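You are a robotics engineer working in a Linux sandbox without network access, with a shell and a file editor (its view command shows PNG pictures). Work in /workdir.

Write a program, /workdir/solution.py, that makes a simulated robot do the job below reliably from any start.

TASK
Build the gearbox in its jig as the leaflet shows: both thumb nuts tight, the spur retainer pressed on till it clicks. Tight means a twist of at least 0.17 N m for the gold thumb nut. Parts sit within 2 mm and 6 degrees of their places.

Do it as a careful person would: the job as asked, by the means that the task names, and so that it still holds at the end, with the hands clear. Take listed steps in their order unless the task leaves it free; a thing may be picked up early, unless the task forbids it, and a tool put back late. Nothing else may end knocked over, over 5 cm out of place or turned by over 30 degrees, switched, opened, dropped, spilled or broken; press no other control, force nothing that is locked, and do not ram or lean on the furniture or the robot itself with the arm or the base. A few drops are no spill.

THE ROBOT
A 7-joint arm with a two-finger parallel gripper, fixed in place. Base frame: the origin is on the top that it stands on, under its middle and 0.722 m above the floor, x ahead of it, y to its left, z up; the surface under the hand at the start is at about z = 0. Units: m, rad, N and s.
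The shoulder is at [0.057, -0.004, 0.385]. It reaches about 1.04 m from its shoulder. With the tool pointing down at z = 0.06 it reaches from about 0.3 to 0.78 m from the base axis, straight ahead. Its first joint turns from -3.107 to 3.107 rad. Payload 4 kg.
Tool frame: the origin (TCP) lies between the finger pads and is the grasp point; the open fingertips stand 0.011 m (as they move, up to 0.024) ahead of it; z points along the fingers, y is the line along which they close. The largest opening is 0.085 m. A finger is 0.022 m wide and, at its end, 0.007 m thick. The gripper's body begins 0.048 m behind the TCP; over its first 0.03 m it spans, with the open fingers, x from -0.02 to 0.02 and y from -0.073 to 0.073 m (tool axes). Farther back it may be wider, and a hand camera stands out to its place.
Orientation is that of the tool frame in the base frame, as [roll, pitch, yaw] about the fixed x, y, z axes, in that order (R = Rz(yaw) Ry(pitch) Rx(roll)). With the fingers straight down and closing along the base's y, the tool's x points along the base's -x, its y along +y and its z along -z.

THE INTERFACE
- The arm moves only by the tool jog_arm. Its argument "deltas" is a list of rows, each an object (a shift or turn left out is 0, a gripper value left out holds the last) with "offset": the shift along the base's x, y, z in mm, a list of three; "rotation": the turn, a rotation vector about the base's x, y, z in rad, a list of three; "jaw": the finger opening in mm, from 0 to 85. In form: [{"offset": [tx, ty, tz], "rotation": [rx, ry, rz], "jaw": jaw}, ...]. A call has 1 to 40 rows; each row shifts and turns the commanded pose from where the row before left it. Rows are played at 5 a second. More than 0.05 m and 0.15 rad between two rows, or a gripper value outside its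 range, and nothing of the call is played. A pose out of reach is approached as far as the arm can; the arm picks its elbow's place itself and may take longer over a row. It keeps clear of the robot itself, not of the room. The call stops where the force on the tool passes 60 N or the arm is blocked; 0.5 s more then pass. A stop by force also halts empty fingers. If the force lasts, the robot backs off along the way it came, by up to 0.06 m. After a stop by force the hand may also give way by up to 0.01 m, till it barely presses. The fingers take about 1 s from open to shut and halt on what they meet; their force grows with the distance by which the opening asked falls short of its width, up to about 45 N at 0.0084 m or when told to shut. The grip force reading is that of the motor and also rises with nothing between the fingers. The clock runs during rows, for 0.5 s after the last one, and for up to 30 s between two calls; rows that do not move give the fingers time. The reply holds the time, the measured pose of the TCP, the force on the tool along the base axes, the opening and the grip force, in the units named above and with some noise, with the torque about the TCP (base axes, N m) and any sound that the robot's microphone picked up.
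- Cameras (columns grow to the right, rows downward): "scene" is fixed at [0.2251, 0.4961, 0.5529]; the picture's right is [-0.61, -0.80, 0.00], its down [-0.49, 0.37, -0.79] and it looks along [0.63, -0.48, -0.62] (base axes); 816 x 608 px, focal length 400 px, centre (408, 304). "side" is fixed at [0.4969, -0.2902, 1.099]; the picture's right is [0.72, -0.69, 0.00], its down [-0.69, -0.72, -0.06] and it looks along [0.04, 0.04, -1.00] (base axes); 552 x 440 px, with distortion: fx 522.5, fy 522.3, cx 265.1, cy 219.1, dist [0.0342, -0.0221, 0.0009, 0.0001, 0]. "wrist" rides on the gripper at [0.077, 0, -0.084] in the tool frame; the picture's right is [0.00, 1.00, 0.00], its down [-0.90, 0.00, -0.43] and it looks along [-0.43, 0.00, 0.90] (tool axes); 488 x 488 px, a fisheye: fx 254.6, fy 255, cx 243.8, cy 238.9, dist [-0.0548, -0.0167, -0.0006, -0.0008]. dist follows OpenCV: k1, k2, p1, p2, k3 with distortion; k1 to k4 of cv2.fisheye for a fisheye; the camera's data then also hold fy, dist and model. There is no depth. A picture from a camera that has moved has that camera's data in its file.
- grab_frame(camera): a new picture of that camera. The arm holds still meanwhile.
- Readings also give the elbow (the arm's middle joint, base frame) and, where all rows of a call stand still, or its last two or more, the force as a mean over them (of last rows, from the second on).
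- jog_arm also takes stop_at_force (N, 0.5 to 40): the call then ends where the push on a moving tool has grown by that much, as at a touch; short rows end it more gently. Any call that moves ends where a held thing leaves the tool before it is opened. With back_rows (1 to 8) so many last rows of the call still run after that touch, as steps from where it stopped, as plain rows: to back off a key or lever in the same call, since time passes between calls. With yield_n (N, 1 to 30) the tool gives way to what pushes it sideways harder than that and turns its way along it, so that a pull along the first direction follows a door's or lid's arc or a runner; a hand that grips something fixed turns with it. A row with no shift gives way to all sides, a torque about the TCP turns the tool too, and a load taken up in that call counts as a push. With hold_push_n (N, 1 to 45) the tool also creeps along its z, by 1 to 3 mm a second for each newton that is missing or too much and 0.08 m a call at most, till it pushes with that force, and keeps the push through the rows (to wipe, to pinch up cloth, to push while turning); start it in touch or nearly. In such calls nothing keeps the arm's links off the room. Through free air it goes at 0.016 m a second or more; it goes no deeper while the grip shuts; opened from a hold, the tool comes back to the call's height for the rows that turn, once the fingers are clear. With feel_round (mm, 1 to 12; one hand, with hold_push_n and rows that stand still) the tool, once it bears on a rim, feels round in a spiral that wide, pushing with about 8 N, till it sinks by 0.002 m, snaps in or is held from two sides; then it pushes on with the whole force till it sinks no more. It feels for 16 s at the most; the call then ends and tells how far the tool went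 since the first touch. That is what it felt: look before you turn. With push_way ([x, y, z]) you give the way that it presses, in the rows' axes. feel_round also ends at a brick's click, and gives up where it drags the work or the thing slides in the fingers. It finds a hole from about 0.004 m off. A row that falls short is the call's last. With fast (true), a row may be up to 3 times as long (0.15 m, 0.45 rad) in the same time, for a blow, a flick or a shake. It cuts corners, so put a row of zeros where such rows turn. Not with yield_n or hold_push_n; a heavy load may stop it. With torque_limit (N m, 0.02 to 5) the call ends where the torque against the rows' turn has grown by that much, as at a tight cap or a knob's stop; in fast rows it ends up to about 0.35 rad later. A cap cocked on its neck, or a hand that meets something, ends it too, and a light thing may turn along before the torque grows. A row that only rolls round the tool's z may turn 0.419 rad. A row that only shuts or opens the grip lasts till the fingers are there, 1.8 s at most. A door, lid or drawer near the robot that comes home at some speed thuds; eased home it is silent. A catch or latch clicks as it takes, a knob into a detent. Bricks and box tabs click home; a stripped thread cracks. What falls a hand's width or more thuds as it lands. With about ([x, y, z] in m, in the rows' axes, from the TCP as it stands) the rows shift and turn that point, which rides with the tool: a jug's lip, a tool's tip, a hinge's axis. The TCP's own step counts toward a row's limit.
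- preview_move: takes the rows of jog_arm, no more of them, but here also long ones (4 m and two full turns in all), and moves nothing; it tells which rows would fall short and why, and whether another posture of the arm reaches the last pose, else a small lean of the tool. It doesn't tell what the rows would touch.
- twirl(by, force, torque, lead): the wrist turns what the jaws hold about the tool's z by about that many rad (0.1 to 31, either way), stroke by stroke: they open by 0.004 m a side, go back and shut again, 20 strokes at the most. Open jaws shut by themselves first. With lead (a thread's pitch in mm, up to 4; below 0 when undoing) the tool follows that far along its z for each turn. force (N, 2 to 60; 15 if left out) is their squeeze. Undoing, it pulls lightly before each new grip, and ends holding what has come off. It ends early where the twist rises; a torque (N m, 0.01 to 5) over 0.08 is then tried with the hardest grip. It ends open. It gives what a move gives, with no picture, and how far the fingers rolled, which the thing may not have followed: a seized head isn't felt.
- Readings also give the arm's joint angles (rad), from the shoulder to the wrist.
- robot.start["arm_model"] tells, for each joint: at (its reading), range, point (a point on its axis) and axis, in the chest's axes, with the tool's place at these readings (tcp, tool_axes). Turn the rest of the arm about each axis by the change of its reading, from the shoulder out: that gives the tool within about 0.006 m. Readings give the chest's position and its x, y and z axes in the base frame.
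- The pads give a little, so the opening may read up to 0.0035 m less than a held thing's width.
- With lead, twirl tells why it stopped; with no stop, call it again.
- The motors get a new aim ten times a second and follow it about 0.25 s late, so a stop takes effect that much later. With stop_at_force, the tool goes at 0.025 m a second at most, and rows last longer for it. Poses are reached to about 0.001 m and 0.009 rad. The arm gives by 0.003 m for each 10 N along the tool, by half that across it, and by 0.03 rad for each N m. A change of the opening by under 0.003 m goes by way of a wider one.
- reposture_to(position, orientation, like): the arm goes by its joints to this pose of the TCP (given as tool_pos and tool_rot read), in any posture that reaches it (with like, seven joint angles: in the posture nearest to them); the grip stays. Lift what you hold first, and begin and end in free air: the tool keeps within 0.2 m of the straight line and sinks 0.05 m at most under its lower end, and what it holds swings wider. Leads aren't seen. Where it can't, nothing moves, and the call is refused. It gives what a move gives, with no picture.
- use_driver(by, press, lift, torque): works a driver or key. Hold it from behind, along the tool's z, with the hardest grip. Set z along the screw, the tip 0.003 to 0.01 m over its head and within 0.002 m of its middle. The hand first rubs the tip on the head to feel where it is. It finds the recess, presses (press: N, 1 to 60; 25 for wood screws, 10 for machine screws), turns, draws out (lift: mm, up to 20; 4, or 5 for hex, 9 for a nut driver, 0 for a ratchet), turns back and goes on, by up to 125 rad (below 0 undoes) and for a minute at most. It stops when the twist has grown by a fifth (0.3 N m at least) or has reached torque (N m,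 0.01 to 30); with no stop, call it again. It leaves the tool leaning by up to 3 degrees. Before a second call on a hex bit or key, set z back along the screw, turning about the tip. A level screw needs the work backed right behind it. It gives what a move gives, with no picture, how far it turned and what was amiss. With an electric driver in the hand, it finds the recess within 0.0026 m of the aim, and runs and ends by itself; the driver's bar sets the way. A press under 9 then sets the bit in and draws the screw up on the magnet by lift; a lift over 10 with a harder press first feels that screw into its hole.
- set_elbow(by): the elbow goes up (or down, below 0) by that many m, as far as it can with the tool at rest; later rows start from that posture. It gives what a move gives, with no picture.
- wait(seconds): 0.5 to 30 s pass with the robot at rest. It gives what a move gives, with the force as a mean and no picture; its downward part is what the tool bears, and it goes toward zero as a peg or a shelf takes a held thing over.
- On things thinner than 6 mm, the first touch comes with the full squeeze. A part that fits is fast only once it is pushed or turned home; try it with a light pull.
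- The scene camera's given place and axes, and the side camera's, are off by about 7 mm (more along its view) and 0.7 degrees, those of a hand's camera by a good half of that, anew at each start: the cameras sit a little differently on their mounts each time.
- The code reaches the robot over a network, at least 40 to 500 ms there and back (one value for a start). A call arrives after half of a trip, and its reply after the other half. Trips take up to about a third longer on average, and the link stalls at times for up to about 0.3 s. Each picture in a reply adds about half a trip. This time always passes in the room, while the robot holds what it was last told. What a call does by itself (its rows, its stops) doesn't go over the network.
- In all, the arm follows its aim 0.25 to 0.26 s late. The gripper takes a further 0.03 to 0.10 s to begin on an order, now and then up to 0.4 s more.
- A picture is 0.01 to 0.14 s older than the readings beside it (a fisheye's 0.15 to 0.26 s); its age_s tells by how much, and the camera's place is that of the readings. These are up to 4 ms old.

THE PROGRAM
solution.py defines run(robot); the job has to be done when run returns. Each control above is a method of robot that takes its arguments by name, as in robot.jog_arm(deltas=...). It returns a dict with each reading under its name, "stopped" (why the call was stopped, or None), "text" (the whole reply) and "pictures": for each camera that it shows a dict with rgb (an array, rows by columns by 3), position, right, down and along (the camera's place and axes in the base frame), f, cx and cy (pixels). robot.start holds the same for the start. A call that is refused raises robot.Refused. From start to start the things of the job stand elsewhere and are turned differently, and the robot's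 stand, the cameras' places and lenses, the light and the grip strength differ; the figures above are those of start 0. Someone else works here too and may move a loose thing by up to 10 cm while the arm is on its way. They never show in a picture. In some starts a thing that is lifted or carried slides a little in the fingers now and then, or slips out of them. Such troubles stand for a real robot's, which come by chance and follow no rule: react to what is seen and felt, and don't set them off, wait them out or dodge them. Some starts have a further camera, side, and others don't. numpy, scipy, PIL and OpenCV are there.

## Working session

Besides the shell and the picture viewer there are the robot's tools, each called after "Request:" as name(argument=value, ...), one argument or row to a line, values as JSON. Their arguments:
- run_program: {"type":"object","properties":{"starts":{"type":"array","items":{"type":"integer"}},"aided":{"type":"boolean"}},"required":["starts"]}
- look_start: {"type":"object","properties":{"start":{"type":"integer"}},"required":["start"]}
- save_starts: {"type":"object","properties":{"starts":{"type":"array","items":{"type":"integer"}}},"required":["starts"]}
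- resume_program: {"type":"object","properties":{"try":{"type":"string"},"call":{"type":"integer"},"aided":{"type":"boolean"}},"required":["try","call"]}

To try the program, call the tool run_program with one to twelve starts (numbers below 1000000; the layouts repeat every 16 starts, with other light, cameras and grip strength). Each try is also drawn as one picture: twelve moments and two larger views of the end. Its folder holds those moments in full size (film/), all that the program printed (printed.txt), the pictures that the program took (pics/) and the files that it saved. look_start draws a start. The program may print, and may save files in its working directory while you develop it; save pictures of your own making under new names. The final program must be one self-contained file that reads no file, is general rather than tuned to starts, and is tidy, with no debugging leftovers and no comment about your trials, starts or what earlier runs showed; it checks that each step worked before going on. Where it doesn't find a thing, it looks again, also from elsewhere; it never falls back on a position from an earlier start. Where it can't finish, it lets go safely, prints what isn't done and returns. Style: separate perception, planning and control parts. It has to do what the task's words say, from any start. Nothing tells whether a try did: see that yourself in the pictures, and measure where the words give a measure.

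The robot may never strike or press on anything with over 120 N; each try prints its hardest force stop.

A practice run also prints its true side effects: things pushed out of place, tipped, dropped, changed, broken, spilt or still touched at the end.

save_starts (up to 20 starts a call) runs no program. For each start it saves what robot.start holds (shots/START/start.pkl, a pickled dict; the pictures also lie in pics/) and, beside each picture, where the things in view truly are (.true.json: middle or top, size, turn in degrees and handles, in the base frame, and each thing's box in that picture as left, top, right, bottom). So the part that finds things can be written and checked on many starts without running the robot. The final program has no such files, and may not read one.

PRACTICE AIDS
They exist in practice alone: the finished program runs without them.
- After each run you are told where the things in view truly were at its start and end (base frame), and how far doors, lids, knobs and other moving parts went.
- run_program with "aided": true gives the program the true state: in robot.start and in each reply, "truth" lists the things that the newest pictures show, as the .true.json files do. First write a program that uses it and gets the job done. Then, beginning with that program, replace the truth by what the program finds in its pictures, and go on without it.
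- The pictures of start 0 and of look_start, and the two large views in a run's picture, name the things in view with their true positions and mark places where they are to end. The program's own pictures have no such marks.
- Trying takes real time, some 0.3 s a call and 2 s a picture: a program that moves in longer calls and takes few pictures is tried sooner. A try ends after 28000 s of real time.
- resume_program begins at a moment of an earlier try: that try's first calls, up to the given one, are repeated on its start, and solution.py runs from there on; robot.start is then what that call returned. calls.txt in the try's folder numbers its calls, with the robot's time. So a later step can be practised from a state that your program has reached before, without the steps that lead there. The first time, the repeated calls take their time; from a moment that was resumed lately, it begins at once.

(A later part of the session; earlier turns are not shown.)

Request:
run_program(
  starts=[33,34,36,37,38,39,40,41,42,44,45,47],
  aided=true,
)

```text
start 33: the program ran to its end; ended at 2400 s after 1056 calls; force stops 0; side effects: gb retainer is still touched; picture: runs/016_start33/film.png
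truly, at the start (base frame, m): gearbox case middle [0.142, 0.614, 0.026], turned 45.0 degrees; small red bearing middle [0.221, 0.328, 0.004], turned 161.0 degrees; large blue bearing middle [0.171, 0.287, 0.004], turned -69.0 degrees; small red bearing middle [0.05, 0.271, 0.004], turned 104.0 degrees; large blue bearing middle [0.039, 0.393, 0.004], turned 73.0 degrees; idler pin middle [0.141, 0.494, 0.011], turned 146.0 degrees; top shaft middle [0.136, 0.393, 0.031], turned 98.0 degrees; differential gear middle [0.386, 0.666, 0.021], turned -54.0 degrees; idler gear middle [0.25, 0.398, 0.006], turned 52.0 degrees; gearbox cover middle [0.268, 0.242, 0.016], turned -121.0 degrees; slipper plate middle [0.421, 0.542, 0.004], turned 136.0 degrees; yellow spur gear middle [0.417, 0.74, 0.004], turned -41.0 degrees; gold thumb nut middle [0.481, 0.472, 0.006], turned -71.0 degrees; gold thumb nut middle [0.31, 0.655, 0.006], turned -98.0 degrees; spur retainer middle [-0.017, 0.254, 0.007], turned -76.0 degrees; new rotor middle [-0.127, 0.247, 0.057], turned 45.0 degrees
truly, at the end (base frame, m): gearbox case middle [0.244, 0.521, 0.038], turned 45.0 degrees; small red bearing middle [0.221, 0.497, 0.025], turned 135.0 degrees; large blue bearing middle [0.268, 0.545, 0.052], turned -31.0 degrees; small red bearing middle [0.221, 0.497, 0.052], turned 115.0 degrees; large blue bearing middle [0.267, 0.545, 0.025], turned 77.0 degrees; idler pin middle [0.239, 0.516, 0.032], turned 42.0 degrees; top shaft middle [0.22, 0.497, 0.052], turned 104.0 degrees; differential gear middle [0.268, 0.545, 0.042], turned -41.0 degrees; idler gear middle [0.239, 0.516, 0.035], turned 128.0 degrees; gearbox cover middle [0.245, 0.521, 0.036], turned 45.0 degrees; slipper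 plate middle [0.221, 0.497, 0.06], turned 132.0 degrees; yellow spur gear middle [0.221, 0.497, 0.068], turned -29.0 degrees; gold thumb nut middle [0.19, 0.466, 0.054], turned -78.0 degrees; gold thumb nut middle [0.299, 0.576, 0.054], turned -124.0 degrees; spur retainer middle [0.444, 0.34, 0.052], turned 79.0 degrees
gearbox case: forced
idler pin: forced
idler pin: reposture_to was refused: it found no way there; nothing moved
idler pin: reposture_to was refused: it found no way there; nothing moved
large blue bearing: it slipped out of the fingers
large blue bearing: forced
small red bearing: forced
spur retainer: forced
spur retainer: there is no clear way for the arm
spur retainer: the spur retainer is not where it was seen
spur retainer: reposture_to was refused: it found no way there; nothing moved
spur retainer: there is no clear way for the arm
spur retainer: there is no clear way for the arm
spur retainer: there is no clear way for the arm
spur retainer: there is no clear way for the arm
spur retainer: reposture_to was refused: it found no way there; nothing moved
spur retainer: there is no clear way for the arm
spur retainer: there is no clear way for the arm
spur retainer: there is no clear way for the arm
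spur retainer: there is no clear way for the arm
spur retainer: reposture_to was refused: it found no way there; nothing moved
spur retainer: there is no clear way for the arm
spur retainer: there is no clear way for the arm
spur retainer: there is no clear way for the arm
spur retainer: there is no clear way for the arm
spur retainer: reposture_to was refused: it found no way there; nothing moved
spur retainer: there is no clear way for the arm
spur retainer: there is no clear way for the arm
spur retainer: there is no clear way for the arm
spur retainer: there is no clear way for the arm
spur retainer: reposture_to was refused: it found no way there; nothing moved
spur retainer: there is no clear way for the arm
spur retainer: there is no clear way for the arm
spur retainer: there is no clear way for the arm
spur retainer: there is no clear way for the arm
spur retainer: reposture_to was refused: it found no way there; nothing moved
spur retainer: there is no clear way for the arm
spur retainer: there is no clear way for the arm
spur retainer: there is no clear way for the arm
spur retainer: there is no clear way for the arm
spur retainer: reposture_to was refused: it found no way there; nothing moved
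spur retainer: there is no clear way for the arm
spur retainer: there is no clear way for the arm
spur retainer: there is no clear way for the arm
spur retainer: there is no clear way for the arm

start 34: the program ran to its end; ended at 871 s after 424 calls; force stops 0; side effects: none; picture: runs/016_start34/film.png
truly, at the start (base frame, m): gearbox case middle [0.65, -0.198, 0.026], turned -24.0 degrees; small red bearing middle [0.395, -0.243, 0.004], turned 91.0 degrees; large blue bearing middle [0.299, -0.196, 0.004], turned -94.0 degrees; small red bearing middle [0.309, -0.395, 0.004], turned -169.0 degrees; large blue bearing middle [0.424, -0.192, 0.004], turned 33.0 degrees; top shaft middle [0.634, -0.52, 0.031], turned 56.0 degrees; differential gear middle [0.801, -0.468, 0.021], turned 52.0 degrees; idler gear middle [0.623, -0.456, 0.006], turned 59.0 degrees; gearbox cover middle [0.472, -0.047, 0.016], turned 148.0 degrees; slipper plate middle [0.849, -0.533, 0.004], turned 36.0 degrees; yellow spur gear middle [0.525, -0.488, 0.004], turned 135.0 degrees; gold thumb nut middle [0.498, -0.336, 0.006], turned -115.0 degrees; gold thumb nut middle [0.725, -0.34, 0.006], turned 11.0 degrees; spur retainer middle [0.433, -0.368, 0.007], turned -147.0 degrees
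truly, at the end (base frame, m): gearbox case middle [0.592, -0.316, 0.038], turned -45.0 degrees; small red bearing middle [0.568, -0.291, 0.025], turned 46.0 degrees; large blue bearing middle [0.299, -0.196, 0.004], turned -94.0 degrees; small red bearing middle [0.309, -0.395, 0.004], turned -169.0 degrees; large blue bearing middle [0.615, -0.34, 0.025], turned 9.0 degrees; idler pin middle [0.587, -0.311, 0.032], turned 85.0 degrees; top shaft middle [0.52, -0.331, 0.009], turned -134.0 degrees; differential gear middle [0.615, -0.339, 0.042], turned 52.0 degrees; idler gear middle [0.587, -0.311, 0.035], turned 127.0 degrees; gearbox cover middle [0.472, -0.047, 0.016], turned 148.0 degrees; slipper plate middle [0.849, -0.533, 0.004], turned 36.0 degrees; yellow spur gear middle [0.525, -0.488, 0.004], turned 135.0 degrees; gold thumb nut middle [0.399, -0.279, 0.006], turned -107.0 degrees; gold thumb nut middle [0.725, -0.34, 0.006], turned 11.0 degrees; spur retainer middle [0.433, -0.368, 0.007], turned -147.0 degrees; gearbox leaflet middle [0.843, -0.121, 0.133], turned -44.0 degrees
gearbox case: forced
idler pin: forced
top shaft: forced
top shaft: there is no room to take hold of it
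top shaft: there is no room to take hold of it
top shaft: there is no room to take hold of it
top shaft: there is no room to take hold of it
top shaft: there is no room to take hold of it
top shaft: there is no room to take hold of it
top shaft: there is no room to take hold of it
Stopped because the top shaft could not be built in. Not built in: top shaft, gearbox cover, gold thumb nut, gold thumb nut, large blue bearing, small red bearing, slipper plate, yellow spur gear, spur retainer.

start 36: the program ran to its end; ended at 743 s after 321 calls; force stops 0; side effects: none; picture: runs/016_start36/film.png
truly, at the start (base frame, m): gearbox case middle [0.561, 0.056, 0.026], turned -36.0 degrees; small red bearing middle [0.351, 0.067, 0.004], turned -34.0 degrees; large blue bearing middle [0.637, -0.04, 0.004], turned -27.0 degrees; small red bearing middle [0.493, -0.193, 0.004], turned 66.0 degrees; large blue bearing middle [0.365, -0.195, 0.004], turned 106.0 degrees; idler pin middle [0.85, -0.145, 0.011], turned -158.0 degrees; top shaft middle [0.427, -0.163, 0.031], turned -137.0 degrees; differential gear middle [0.65, -0.059, 0.021], turned 43.0 degrees; idler gear middle [0.705, -0.337, 0.006], turned -17.0 degrees; gearbox cover middle [0.392, 0.191, 0.016], turned 97.0 degrees; slipper plate middle [0.407, -0.011, 0.004], turned 11.0 degrees; yellow spur gear middle [0.541, -0.326, 0.004], turned 85.0 degrees; gold thumb nut middle [0.744, -0.262, 0.006], turned -178.0 degrees; gold thumb nut middle [0.674, -0.222, 0.006], turned 110.0 degrees; spur retainer middle [0.222, -0.162, 0.007], turned 120.0 degrees
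truly, at the end (base frame, m): gearbox case middle [0.521, -0.104, 0.038], turned -45.0 degrees; small red bearing middle [0.351, 0.067, 0.004], turned -34.0 degrees; large blue bearing middle [0.637, -0.04, 0.004], turned -27.0 degrees; small red bearing middle [0.497, -0.079, 0.025], turned 100.0 degrees; large blue bearing middle [0.544, -0.128, 0.025], turned 114.0 degrees; idler pin middle [0.85, -0.145, 0.011], turned -158.0 degrees; top shaft middle [0.427, -0.163, 0.031], turned -137.0 degrees; differential gear middle [0.65, -0.059, 0.021], turned 43.0 degrees; idler gear middle [0.705, -0.337, 0.006], turned -17.0 degrees; gearbox cover middle [0.461, 0.149, 0.016], turned 90.0 degrees; slipper plate middle [0.407, -0.011, 0.004], turned 11.0 degrees; yellow spur gear middle [0.541, -0.326, 0.004], turned 85.0 degrees; gold thumb nut middle [0.744, -0.262, 0.006], turned -178.0 degrees; gold thumb nut middle [0.674, -0.222, 0.006], turned 110.0 degrees; spur retainer middle [0.222, -0.162, 0.007], turned 120.0 degrees; new rotor middle [0.248, 0.269, 0.057], turned -45.0 degrees
gearbox case: forced
idler pin: there is no room to take hold of it
idler pin: there is no room to take hold of it
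idler pin: there is no room to take hold of it
idler pin: there is no room to take hold of it
idler pin: there is no room to take hold of it
idler pin: there is no room to take hold of it
idler pin: there is no room to take hold of it
idler pin: there is no room to take hold of it
Stopped because the idler pin could not be built in. Not built in: idler pin, idler gear, differential gear, top shaft, gearbox cover, gold thumb nut, gold thumb nut, large blue bearing, small red bearing, slipper plate, yellow spur gear, spur retainer.

start 37: the program ran to its end; ended at 1871 s after 845 calls; force stops 0; side effects: none; picture: runs/016_start37/film.png
truly, at the start (base frame, m): gearbox case middle [0.724, -0.12, 0.026], turned -41.0 degrees; small red bearing middle [0.342, -0.196, 0.004], turned -129.0 degrees; large blue bearing middle [0.52, 0.117, 0.004], turned -146.0 degrees; small red bearing middle [0.54, -0.258, 0.004], turned -40.0 degrees; large blue bearing middle [0.372, -0.327, 0.004], turned -112.0 degrees; idler pin middle [0.494, -0.233, 0.011], turned -106.0 degrees; top shaft middle [0.509, -0.315, 0.031], turned 123.0 degrees; differential gear middle [0.799, -0.28, 0.021], turned -72.0 degrees; idler gear middle [0.58, -0.44, 0.006], turned 119.0 degrees; gearbox cover middle [0.455, -0.01, 0.016], turned 108.0 degrees; slipper plate middle [0.789, -0.553, 0.004], turned 102.0 degrees; yellow spur gear middle [0.745, -0.424, 0.004], turned -16.0 degrees; gold thumb nut middle [0.683, -0.532, 0.006], turned -121.0 degrees; gold thumb nut middle [0.573, -0.366, 0.006], turned 90.0 degrees; spur retainer middle [0.455, -0.28, 0.007], turned 150.0 degrees; new rotor middle [0.354, 0.163, 0.057], turned -45.0 degrees
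truly, at the end (base frame, m): gearbox case middle [0.626, -0.21, 0.038], turned -45.0 degrees; small red bearing middle [0.602, -0.186, 0.052], turned -136.0 degrees; large blue bearing middle [0.649, -0.234, 0.052], turned -144.0 degrees; small red bearing middle [0.602, -0.186, 0.025], turned -53.0 degrees; large blue bearing middle [0.649, -0.234, 0.025], turned -118.0 degrees; idler pin middle [0.622, -0.205, 0.032], turned 88.0 degrees; top shaft middle [0.602, -0.186, 0.052], turned -148.0 degrees; differential gear middle [0.649, -0.234, 0.042], turned -59.0 degrees; idler gear middle [0.622, -0.205, 0.035], turned -150.0 degrees; gearbox cover middle [0.626, -0.21, 0.036], turned -45.0 degrees; slipper plate middle [0.602, -0.186, 0.06], turned 108.0 degrees; yellow spur gear middle [0.602, -0.186, 0.068], turned -15.0 degrees; gold thumb nut middle [0.572, -0.155, 0.054], turned -144.0 degrees; gold thumb nut middle [0.68, -0.265, 0.054], turned 50.0 degrees; spur retainer middle [0.602, -0.186, 0.079], turned 158.0 degrees; gearbox leaflet middle [0.889, -0.072, 0.133], turned -44.0 degrees
gearbox case: forced
idler pin: forced
top shaft: forced
large blue bearing: forced
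small red bearing: forced
spur retainer: forced
The gearbox is built.

start 38: the program ran to its end; ended at 2128 s after 826 calls; force stops 0; side effects: none; picture: runs/016_start38/film.png
truly, at the start (base frame, m): gearbox case middle [0.332, -0.467, 0.026], turned -87.0 degrees; small red bearing middle [-0.028, -0.384, 0.004], turned 115.0 degrees; large blue bearing middle [0.276, -0.274, 0.004], turned -149.0 degrees; small red bearing middle [0.266, -0.41, 0.004], turned -175.0 degrees; large blue bearing middle [-0.002, -0.315, 0.004], turned 174.0 degrees; idler pin middle [0.177, -0.843, 0.011], turned -134.0 degrees; top shaft middle [0.262, -0.521, 0.031], turned 139.0 degrees; differential gear middle [0.417, -0.764, 0.021], turned -92.0 degrees; idler gear middle [0.243, -0.782, 0.006], turned -93.0 degrees; gearbox cover middle [0.184, -0.263, 0.016], turned 109.0 degrees; slipper plate middle [0.127, -0.777, 0.004], turned 63.0 degrees; yellow spur gear middle [-0.003, -0.515, 0.004], turned 41.0 degrees; gold thumb nut middle [0.095, -0.517, 0.006], turned 61.0 degrees; gold thumb nut middle [0.179, -0.675, 0.006], turned 158.0 degrees; spur retainer middle [0.048, -0.403, 0.007], turned 156.0 degrees
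truly, at the end (base frame, m): gearbox case middle [0.194, -0.492, 0.038], turned -90.0 degrees; small red bearing middle [0.195, -0.458, 0.052], turned 149.0 degrees; large blue bearing middle [0.194, -0.524, 0.025], turned -174.0 degrees; small red bearing middle [0.195, -0.458, 0.025], turned 148.0 degrees; large blue bearing middle [0.194, -0.524, 0.052], turned -149.0 degrees; idler pin middle [0.194, -0.485, 0.032], turned -119.0 degrees; top shaft middle [0.195, -0.458, 0.052], turned 133.0 degrees; differential gear middle [0.194, -0.524, 0.042], turned -84.0 degrees; idler gear middle [0.194, -0.485, 0.035], turned -71.0 degrees; gearbox cover middle [0.195, -0.492, 0.036], turned -90.0 degrees; slipper plate middle [0.195, -0.458, 0.06], turned 62.0 degrees; yellow spur gear middle [0.195, -0.458, 0.068], turned 44.0 degrees; gold thumb nut middle [0.194, -0.569, 0.054], turned 21.0 degrees; gold thumb nut middle [0.195, -0.415, 0.054], turned 128.0 degrees; spur retainer middle [0.195, -0.458, 0.079], turned 142.0 degrees; gearbox leaflet middle [0.492, -0.496, 0.133], turned -90.0 degrees
idler pin: forced
idler pin: reposture_to was refused: it found no way there; nothing moved
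differential gear: forced
top shaft: forced
large blue bearing: forced
small red bearing: forced
spur retainer: forced
The gearbox is built.

start 39: the program ran to its end; ended at 1800 s after 836 calls; force stops 0; side effects: none; picture: runs/016_start39/film.png
truly, at the start (base frame, m): gearbox case middle [0.493, 0.397, 0.026], turned -18.0 degrees; small red bearing middle [0.372, 0.183, 0.004], turned 116.0 degrees; large blue bearing middle [0.472, 0.216, 0.004], turned 136.0 degrees; small red bearing middle [0.152, 0.302, 0.004], turned 105.0 degrees; large blue bearing middle [0.221, 0.303, 0.004], turned -149.0 degrees; idler pin middle [0.324, 0.399, 0.011], turned -125.0 degrees; top shaft middle [0.771, 0.208, 0.031], turned 30.0 degrees; differential gear middle [0.681, 0.095, 0.021], turned 63.0 degrees; idler gear middle [0.626, 0.349, 0.006], turned -80.0 degrees; gearbox cover middle [0.248, 0.466, 0.016], turned 2.0 degrees; slipper plate middle [0.655, 0.232, 0.004], turned 33.0 degrees; yellow spur gear middle [0.784, 0.389, 0.004], turned 38.0 degrees; gold thumb nut middle [0.563, 0.152, 0.006], turned -67.0 degrees; gold thumb nut middle [0.706, 0.341, 0.006], turned 95.0 degrees; spur retainer middle [0.292, 0.124, 0.007], turned 158.0 degrees; gearbox leaflet middle [0.457, 0.61, 0.133], turned 0.0 degrees
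truly, at the end (base frame, m): gearbox case middle [0.442, 0.296, 0.038], turned 0.0 degrees; small red bearing middle [0.408, 0.296, 0.025], turned 159.0 degrees; large blue bearing middle [0.474, 0.296, 0.025], turned 154.0 degrees; small red bearing middle [0.408, 0.296, 0.052], turned -123.0 degrees; large blue bearing middle [0.475, 0.296, 0.052], turned -171.0 degrees; idler pin middle [0.434, 0.296, 0.032], turned -142.0 degrees; top shaft middle [0.408, 0.296, 0.052], turned 37.0 degrees; differential gear middle [0.474, 0.296, 0.042], turned 91.0 degrees; idler gear middle [0.434, 0.296, 0.035], turned -44.0 degrees; gearbox cover middle [0.442, 0.296, 0.036], turned 0.0 degrees; slipper plate middle [0.408, 0.296, 0.06], turned 72.0 degrees; yellow spur gear middle [0.408, 0.296, 0.068], turned 52.0 degrees; gold thumb nut middle [0.519, 0.296, 0.054], turned -74.0 degrees; gold thumb nut middle [0.365, 0.296, 0.054], turned 70.0 degrees; spur retainer middle [0.408, 0.296, 0.079], turned 166.0 degrees; gearbox leaflet middle [0.457, 0.61, 0.133], turned 0.0 degrees
gearbox case: forced
small red bearing: the small red bearing is not where it was seen
idler pin: forced
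large blue bearing: forced
small red bearing: forced
small red bearing: reposture_to was refused: it found no way there; nothing moved
spur retainer: forced
The gearbox is built.

start 40: the program ran to its end; ended at 2280 s after 1057 calls; force stops 0; side effects: none; picture: runs/016_start40/film.png
truly, at the start (base frame, m): gearbox case middle [0.361, 0.323, 0.026], turned 0.0 degrees; small red bearing middle [0.406, 0.045, 0.004], turned 154.0 degrees; large blue bearing middle [0.239, 0.094, 0.004], turned 164.0 degrees; small red bearing middle [0.336, -0.027, 0.004], turned -112.0 degrees; large blue bearing middle [0.272, 0.218, 0.004], turned -109.0 degrees; top shaft middle [0.753, 0.124, 0.031], turned 57.0 degrees; differential gear middle [0.675, 0.033, 0.021], turned -62.0 degrees; idler gear middle [0.463, 0.058, 0.006], turned -72.0 degrees; gearbox cover middle [0.159, 0.318, 0.016], turned 151.0 degrees; slipper plate middle [0.773, 0.407, 0.004], turned 6.0 degrees; yellow spur gear middle [0.691, 0.2, 0.004], turned -38.0 degrees; gold thumb nut middle [0.503, 0.296, 0.006], turned -171.0 degrees; gold thumb nut middle [0.624, 0.225, 0.006], turned 72.0 degrees; spur retainer middle [0.398, 0.097, 0.007], turned -73.0 degrees
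truly, at the end (base frame, m): gearbox case middle [0.442, 0.195, 0.038], turned 1.0 degrees; small red bearing middle [0.408, 0.196, 0.025], turned 148.0 degrees; large blue bearing middle [0.474, 0.196, 0.052], turned -140.0 degrees; small red bearing middle [0.407, 0.196, 0.052], turned 60.0 degrees; top shaft middle [0.408, 0.196, 0.052], turned 58.0 degrees; differential gear middle [0.474, 0.196, 0.042], turned -20.0 degrees; idler gear middle [0.434, 0.195, 0.035], turned 10.0 degrees; gearbox cover middle [0.441, 0.196, 0.036], turned 1.0 degrees; slipper plate middle [0.407, 0.196, 0.06], turned 12.0 degrees; yellow spur gear middle [0.407, 0.196, 0.068], turned -35.0 degrees; gold thumb nut middle [0.519, 0.196, 0.054], turned 154.0 degrees; gold thumb nut middle [0.365, 0.195, 0.054], turned 55.0 degrees; spur retainer middle [0.407, 0.196, 0.079], turned -136.0 degrees; gearbox leaflet middle [0.478, 0.483, 0.133], turned -2.0 degrees
gearbox case: forced
idler pin: forced
idler pin: it did not go into its place
large blue bearing: forced
small red bearing: forced
spur retainer: forced
spur retainer: reposture_to was refused: it found no way there; nothing moved
spur retainer: reposture_to was refused: it found no way there; nothing moved
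spur retainer: reposture_to was refused: it found no way there; nothing moved
The gearbox is built.

start 41: the program ran to its end; ended at 662 s after 307 calls; force stops 0; side effects: none; picture: runs/016_start41/film.png
truly, at the start (base frame, m): gearbox case middle [0.419, 0.238, 0.026], turned 112.0 degrees; small red bearing middle [0.357, 0.465, 0.004], turned -78.0 degrees; large blue bearing middle [0.163, 0.197, 0.004], turned 128.0 degrees; small red bearing middle [0.138, 0.417, 0.004], turned 151.0 degrees; large blue bearing middle [0.18, 0.324, 0.004], turned 105.0 degrees; idler pin middle [0.221, 0.181, 0.011], turned 67.0 degrees; top shaft middle [0.329, -0.019, 0.008], turned 93.0 degrees; differential gear middle [0.299, 0.087, 0.021], turned -3.0 degrees; idler gear middle [0.133, 0.13, 0.006], turned 138.0 degrees; gearbox cover middle [0.381, 0.561, 0.016], turned -27.0 degrees; slipper plate middle [0.225, 0.061, 0.004], turned 40.0 degrees; yellow spur gear middle [0.251, -0.065, 0.004], turned 16.0 degrees; gold thumb nut middle [0.354, 0.085, 0.006], turned -124.0 degrees; gold thumb nut middle [0.176, -0.028, 0.006], turned -144.0 degrees; spur retainer middle [0.192, 0.379, 0.007], turned -108.0 degrees; gearbox leaflet middle [0.609, 0.259, 0.133], turned -88.0 degrees
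truly, at the end (base frame, m): gearbox case middle [0.296, 0.259, 0.038], turned -90.0 degrees; small red bearing middle [0.296, 0.293, 0.025], turned -95.0 degrees; large blue bearing middle [0.319, 0.463, 0.004], turned 127.0 degrees; small red bearing middle [0.138, 0.417, 0.004], turned 151.0 degrees; large blue bearing middle [0.296, 0.226, 0.025], turned 79.0 degrees; idler pin middle [0.23, 0.177, 0.004], turned 178.0 degrees; top shaft middle [0.329, -0.019, 0.008], turned 93.0 degrees; differential gear middle [0.299, 0.087, 0.021], turned -3.0 degrees; idler gear middle [0.133, 0.13, 0.006], turned 138.0 degrees; gearbox cover middle [0.381, 0.561, 0.016], turned -27.0 degrees; slipper plate middle [0.225, 0.061, 0.004], turned 40.0 degrees; yellow spur gear middle [0.251, -0.065, 0.004], turned 16.0 degrees; gold thumb nut middle [0.354, 0.085, 0.006], turned -124.0 degrees; gold thumb nut middle [0.176, -0.028, 0.006], turned -144.0 degrees; spur retainer middle [0.192, 0.379, 0.007], turned -108.0 degrees; gearbox leaflet middle [0.609, 0.259, 0.133], turned -88.0 degrees
gearbox case: forced
idler pin: forced
idler pin: there is no room to take hold of it
idler pin: there is no room to take hold of it
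idler pin: there is no room to take hold of it
idler pin: there is no room to take hold of it
idler pin: there is no room to take hold of it
idler pin: there is no room to take hold of it
idler pin: there is no room to take hold of it
Stopped because the idler pin could not be built in. Not built in: idler pin, idler gear, differential gear, top shaft, gearbox cover, gold thumb nut, gold thumb nut, large blue bearing, small red bearing, slipper plate, yellow spur gear, spur retainer.

start 42: the program ran to its end; ended at 946 s after 490 calls; force stops 0; side effects: none; picture: runs/016_start42/film.png
truly, at the start (base frame, m): gearbox case middle [0.524, -0.088, 0.026], turned -134.0 degrees; small red bearing middle [0.469, 0.168, 0.004], turned 175.0 degrees; large blue bearing middle [0.586, 0.088, 0.004], turned -158.0 degrees; small red bearing middle [0.282, 0.113, 0.004], turned -178.0 degrees; large blue bearing middle [0.583, 0.244, 0.004], turned -121.0 degrees; idler pin middle [0.502, 0.067, 0.011], turned 163.0 degrees; top shaft middle [0.259, -0.365, 0.031], turned 48.0 degrees; differential gear middle [0.211, -0.189, 0.021], turned -41.0 degrees; idler gear middle [0.258, -0.017, 0.006], turned 56.0 degrees; gearbox cover middle [0.451, 0.308, 0.016], turned 51.0 degrees; slipper plate middle [0.415, 0.145, 0.004], turned -123.0 degrees; yellow spur gear middle [0.179, -0.255, 0.004], turned -135.0 degrees; gold thumb nut middle [0.273, -0.12, 0.006], turned -148.0 degrees; gold thumb nut middle [0.472, -0.219, 0.006], turned 39.0 degrees; spur retainer middle [0.482, 0.099, 0.007], turned -145.0 degrees; gearbox leaflet middle [0.617, -0.256, 0.133], turned -134.0 degrees
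truly, at the end (base frame, m): gearbox case middle [0.392, -0.024, 0.038], turned -136.0 degrees; small red bearing middle [0.469, 0.168, 0.004], turned 175.0 degrees; large blue bearing middle [0.368, -0.048, 0.025], turned 168.0 degrees; small red bearing middle [0.416, 0.0, 0.025], turned 97.0 degrees; large blue bearing middle [0.583, 0.244, 0.004], turned -121.0 degrees; idler pin middle [0.592, 0.093, 0.004], turned -80.0 degrees; top shaft middle [0.259, -0.365, 0.031], turned 48.0 degrees; differential gear middle [0.211, -0.189, 0.021], turned -41.0 degrees; idler gear middle [0.258, -0.017, 0.006], turned 56.0 degrees; gearbox cover middle [0.451, 0.308, 0.016], turned 51.0 degrees; slipper plate middle [0.415, 0.145, 0.004], turned -123.0 degrees; yellow spur gear middle [0.179, -0.255, 0.004], turned -135.0 degrees; gold thumb nut middle [0.273, -0.12, 0.006], turned -148.0 degrees; gold thumb nut middle [0.472, -0.219, 0.006], turned 39.0 degrees; spur retainer middle [0.482, 0.099, 0.007], turned -145.0 degrees; new rotor middle [0.764, 0.248, 0.057], turned -135.0 degrees
gearbox case: forced
small red bearing: it slipped out of the fingers
small red bearing: the fingers did not get hold of it
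idler pin: forced
idler pin: it slipped out of the fingers
idler pin: the fingers did not get hold of it
idler pin: there is no room to take hold of it
idler pin: the idler pin is not where it was seen
idler pin: the fingers did not get hold of it
idler pin: the fingers did not get hold of it
idler pin: the fingers did not get hold of it
Stopped because the idler pin could not be built in. Not built in: idler pin, idler gear, differential gear, top shaft, gearbox cover, gold thumb nut, gold thumb nut, large blue bearing, small red bearing, slipper plate, yellow spur gear, spur retainer.

start 44: the program ran to its end; ended at 2276 s after 1066 calls; force stops 0; side effects: none; picture: runs/016_start44/film.png
truly, at the start (base frame, m): gearbox case middle [0.324, -0.536, 0.026], turned 66.0 degrees; small red bearing middle [0.215, -0.338, 0.004], turned -32.0 degrees; large blue bearing middle [0.368, -0.304, 0.004], turned 29.0 degrees; small red bearing middle [0.293, -0.296, 0.004], turned 62.0 degrees; large blue bearing middle [0.136, -0.352, 0.004], turned -79.0 degrees; idler pin middle [0.142, -0.488, 0.011], turned 77.0 degrees; top shaft middle [0.273, -0.349, 0.031], turned -147.0 degrees; differential gear middle [0.031, -0.759, 0.021], turned -160.0 degrees; idler gear middle [0.256, -0.824, 0.006], turned -141.0 degrees; gearbox cover middle [-0.001, -0.41, 0.016], turned -79.0 degrees; slipper plate middle [0.107, -0.759, 0.004], turned -107.0 degrees; yellow spur gear middle [0.042, -0.609, 0.004], turned 39.0 degrees; gold thumb nut middle [0.131, -0.816, 0.006], turned 47.0 degrees; gold thumb nut middle [0.075, -0.463, 0.006], turned -18.0 degrees; spur retainer middle [0.234, -0.269, 0.007], turned 18.0 degrees
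truly, at the end (base frame, m): gearbox case middle [0.196, -0.541, 0.038], turned -89.0 degrees; small red bearing middle [0.195, -0.507, 0.025], turned -69.0 degrees; large blue bearing middle [0.196, -0.574, 0.052], turned -3.0 degrees; small red bearing middle [0.195, -0.508, 0.052], turned 5.0 degrees; large blue bearing middle [0.196, -0.574, 0.025], turned -97.0 degrees; top shaft middle [0.195, -0.508, 0.052], turned -144.0 degrees; differential gear middle [0.196, -0.574, 0.042], turned -164.0 degrees; idler gear middle [0.195, -0.534, 0.035], turned -149.0 degrees; gearbox cover middle [0.196, -0.541, 0.036], turned -89.0 degrees; slipper plate middle [0.195, -0.508, 0.06], turned -106.0 degrees; yellow spur gear middle [0.195, -0.508, 0.068], turned 35.0 degrees; gold thumb nut middle [0.195, -0.464, 0.054], turned 42.0 degrees; gold thumb nut middle [0.196, -0.618, 0.054], turned -87.0 degrees; spur retainer middle [0.315, -0.385, 0.007], turned 84.0 degrees; gearbox leaflet middle [0.511, -0.49, 0.133], turned -88.0 degrees; new rotor middle [0.265, -0.085, 0.057], turned -90.0 degrees
gearbox case: forced
idler pin: forced
large blue bearing: forced
small red bearing: forced
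small red bearing: reposture_to was refused: it found no way there; nothing moved
small red bearing: reposture_to was refused: it found no way there; nothing moved
spur retainer: forced
spur retainer: there is no clear way for the arm
spur retainer: there is no clear way for the arm
spur retainer: there is no clear way for the arm
spur retainer: there is no clear way for the arm
spur retainer: there is no clear way for the arm
Stopped because the spur retainer could not be built in. Not built in: spur retainer.

start 45: the program ran to its end; ended at 2264 s after 1166 calls; force stops 0; side effects: none; picture: runs/016_start45/film.png
truly, at the start (base frame, m): gearbox case middle [0.422, 0.292, 0.026], turned -77.0 degrees; small red bearing middle [0.172, 0.315, 0.004], turned 55.0 degrees; large blue bearing middle [0.37, 0.493, 0.004], turned -168.0 degrees; small red bearing middle [0.186, 0.544, 0.004], turned -40.0 degrees; large blue bearing middle [0.22, 0.333, 0.004], turned 84.0 degrees; idler pin middle [0.305, 0.102, 0.011], turned -14.0 degrees; top shaft middle [0.197, 0.22, 0.031], turned 76.0 degrees; differential gear middle [0.211, 0.046, 0.021], turned 62.0 degrees; idler gear middle [0.254, -0.052, 0.006], turned -16.0 degrees; gearbox cover middle [0.446, 0.489, 0.016], turned 88.0 degrees; slipper plate middle [0.1, 0.295, 0.004], turned 72.0 degrees; yellow spur gear middle [0.328, 0.025, 0.004], turned 170.0 degrees; gold thumb nut middle [0.4, -0.075, 0.006], turned -32.0 degrees; gold thumb nut middle [0.197, -0.076, 0.006], turned -40.0 degrees; spur retainer middle [0.388, 0.618, 0.007], turned 112.0 degrees
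truly, at the end (base frame, m): gearbox case middle [0.296, 0.259, 0.038], turned -90.0 degrees; small red bearing middle [0.296, 0.293, 0.025], turned 88.0 degrees; large blue bearing middle [0.296, 0.226, 0.052], turned 107.0 degrees; small red bearing middle [0.296, 0.293, 0.052], turned -26.0 degrees; large blue bearing middle [0.296, 0.226, 0.025], turned 114.0 degrees; top shaft middle [0.296, 0.293, 0.052], turned 58.0 degrees; differential gear middle [0.296, 0.226, 0.042], turned 40.0 degrees; idler gear middle [0.296, 0.265, 0.035], turned -13.0 degrees; gearbox cover middle [0.296, 0.259, 0.036], turned -90.0 degrees; slipper plate middle [0.296, 0.293, 0.06], turned 58.0 degrees; yellow spur gear middle [0.296, 0.293, 0.068], turned 165.0 degrees; gold thumb nut middle [0.296, 0.182, 0.054], turned -54.0 degrees; gold thumb nut middle [0.295, 0.336, 0.054], turned 155.0 degrees; spur retainer middle [0.296, 0.293, 0.079], turned 113.0 degrees; gearbox leaflet middle [0.603, 0.261, 0.133], turned -89.0 degrees
gearbox case: forced
gearbox case: it slipped out of the fingers
idler pin: forced
top shaft: forced
top shaft: reposture_to was refused: it found no way there; nothing moved
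top shaft: it slipped out of the fingers
gold thumb nut: it slipped out of the fingers
gold thumb nut: it slipped out of the fingers
gold thumb nut: it is upside down
gold thumb nut: it slipped out of the fingers
gold thumb nut: it slipped out of the fingers
large blue bearing: the large blue bearing is not where it was seen
large blue bearing: forced
small red bearing: forced
spur retainer: forced
The gearbox is built.

start 47: the program ran to its end; ended at 941 s after 481 calls; force stops 0; side effects: none; picture: runs/016_start47/film.png
truly, at the start (base frame, m): gearbox case middle [0.587, -0.019, 0.026], turned -49.0 degrees; small red bearing middle [0.529, -0.288, 0.004], turned 146.0 degrees; large blue bearing middle [0.303, -0.021, 0.004], turned -91.0 degrees; small red bearing middle [0.731, -0.061, 0.004], turned 88.0 degrees; large blue bearing middle [0.379, 0.01, 0.004], turned 52.0 degrees; idler pin middle [0.429, -0.184, 0.011], turned 178.0 degrees; top shaft middle [0.413, -0.272, 0.031], turned -133.0 degrees; differential gear middle [0.671, -0.217, 0.021], turned 155.0 degrees; idler gear middle [0.786, -0.341, 0.006], turned -115.0 degrees; gearbox cover middle [0.238, -0.171, 0.016], turned 105.0 degrees; slipper plate middle [0.456, -0.001, 0.004], turned 38.0 degrees; yellow spur gear middle [0.476, -0.243, 0.004], turned 19.0 degrees; gold thumb nut middle [0.717, -0.444, 0.006], turned -144.0 degrees; gold thumb nut middle [0.644, -0.382, 0.006], turned -34.0 degrees; spur retainer middle [0.377, -0.092, 0.007], turned 135.0 degrees
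truly, at the end (base frame, m): gearbox case middle [0.555, -0.138, 0.038], turned -45.0 degrees; small red bearing middle [0.531, -0.114, 0.025], turned 123.0 degrees; large blue bearing middle [0.303, -0.021, 0.004], turned -91.0 degrees; small red bearing middle [0.731, -0.061, 0.004], turned 88.0 degrees; large blue bearing middle [0.578, -0.162, 0.025], turned 44.0 degrees; top shaft middle [0.413, -0.272, 0.031], turned -133.0 degrees; differential gear middle [0.487, -0.21, 0.017], turned 121.0 degrees; idler gear middle [0.55, -0.133, 0.035], turned -84.0 degrees; gearbox cover middle [0.238, -0.171, 0.016], turned 105.0 degrees; slipper plate middle [0.456, -0.001, 0.004], turned 38.0 degrees; yellow spur gear middle [0.507, -0.331, 0.004], turned 23.0 degrees; gold thumb nut middle [0.717, -0.444, 0.006], turned -144.0 degrees; gold thumb nut middle [0.644, -0.382, 0.006], turned -34.0 degrees; spur retainer middle [0.377, -0.092, 0.007], turned 135.0 degrees; gearbox leaflet middle [0.84, 0.026, 0.133], turned -46.0 degrees
gearbox case: forced
idler pin: it slipped out of the fingers
idler pin: forced
differential gear: forced
differential gear: there is no room to take hold of it
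differential gear: there is no room to take hold of it
differential gear: there is no room to take hold of it
differential gear: there is no room to take hold of it
differential gear: there is no room to take hold of it
differential gear: there is no room to take hold of it
Stopped because the differential gear could not be built in. Not built in: differential gear, top shaft, gearbox cover, gold thumb nut, gold thumb nut, large blue bearing, small red bearing, slipper plate, yellow spur gear, spur retainer.
```

```bash
cd /workdir && ls src dev tmp | head -150 && wc -l src/*.py
```

```text
dev:
ba.py
ba2.py
base0.py
base1.py
build.sh
collect.py
data.py
exp_creep.py
exp_full.py
hook.py
mock.py
mont.py
rd.py
scan.py
sol.py
stress.py
vis.py

src:
a_head.py
b_models.py
c_camera.py
e_fit.py
g_survey.py
m_plan.py
n_grasp.py
p_arm.py
r_scout.py
t_fitter.py
x_job.py

tmp:
a.png
b.png
cal8_cam_0.01.npy
cal8_cam_100.npy
cal8_read_0.01.npy
cal8_read_100.npy
cal8b_cam_0.01.npy
cal8b_cam_100.npy
cal8b_read_0.01.npy
cal8b_read_100.npy
e1.py
e2.py
e3.py
e30.py
e31.py
e32.py
e33.py
e34.py
e35.py
e36.py
e37.py
e38.py
e39.py
e4.py
ed.py
g.py
g2.py
m.png
m1.txt
m2.png
m2.txt
mkworld.py
mock_drop.txt
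mon.txt
o1.txt
o10.txt
scene0.png
scene1.png
side0.png
side1.png
src_014
src_015
t1.py
t10.py
t10b.py
t11.py
t12.py
t13.py
t14.py
t15.py
t16.py
t17.py
t2.py
t20.py
t21.py
t22.py
t23.py
t24.py
t25.py
t3.py
t30.py
t31.py
t32.py
t33.py
t34.py
t35.py
t36.py
t37.py
t38.py
t39.py
t4.py
t40.py
t41.py
t42.py
t43.py
t44.py
t45.py
t46.py
t5.py
t50.py
t51.py
t52.py
t53.py
t54.py
t55.py
t56.py
t57.py
t58.py
t59.py
t6.py
t7.py
t8.py
t9.py
tab.py
traces.pkl
worlds.pkl
worlds2.pkl
wrist0.png
wrist1.png
  158 src/a_head.py
  206 src/b_models.py
  247 src/c_camera.py
  214 src/e_fit.py
  251 src/g_survey.py
  173 src/m_plan.py
  197 src/n_grasp.py
  123 src/p_arm.py
  205 src/r_scout.py
  240 src/t_fitter.py
   19 src/x_job.py
 2033 total
```

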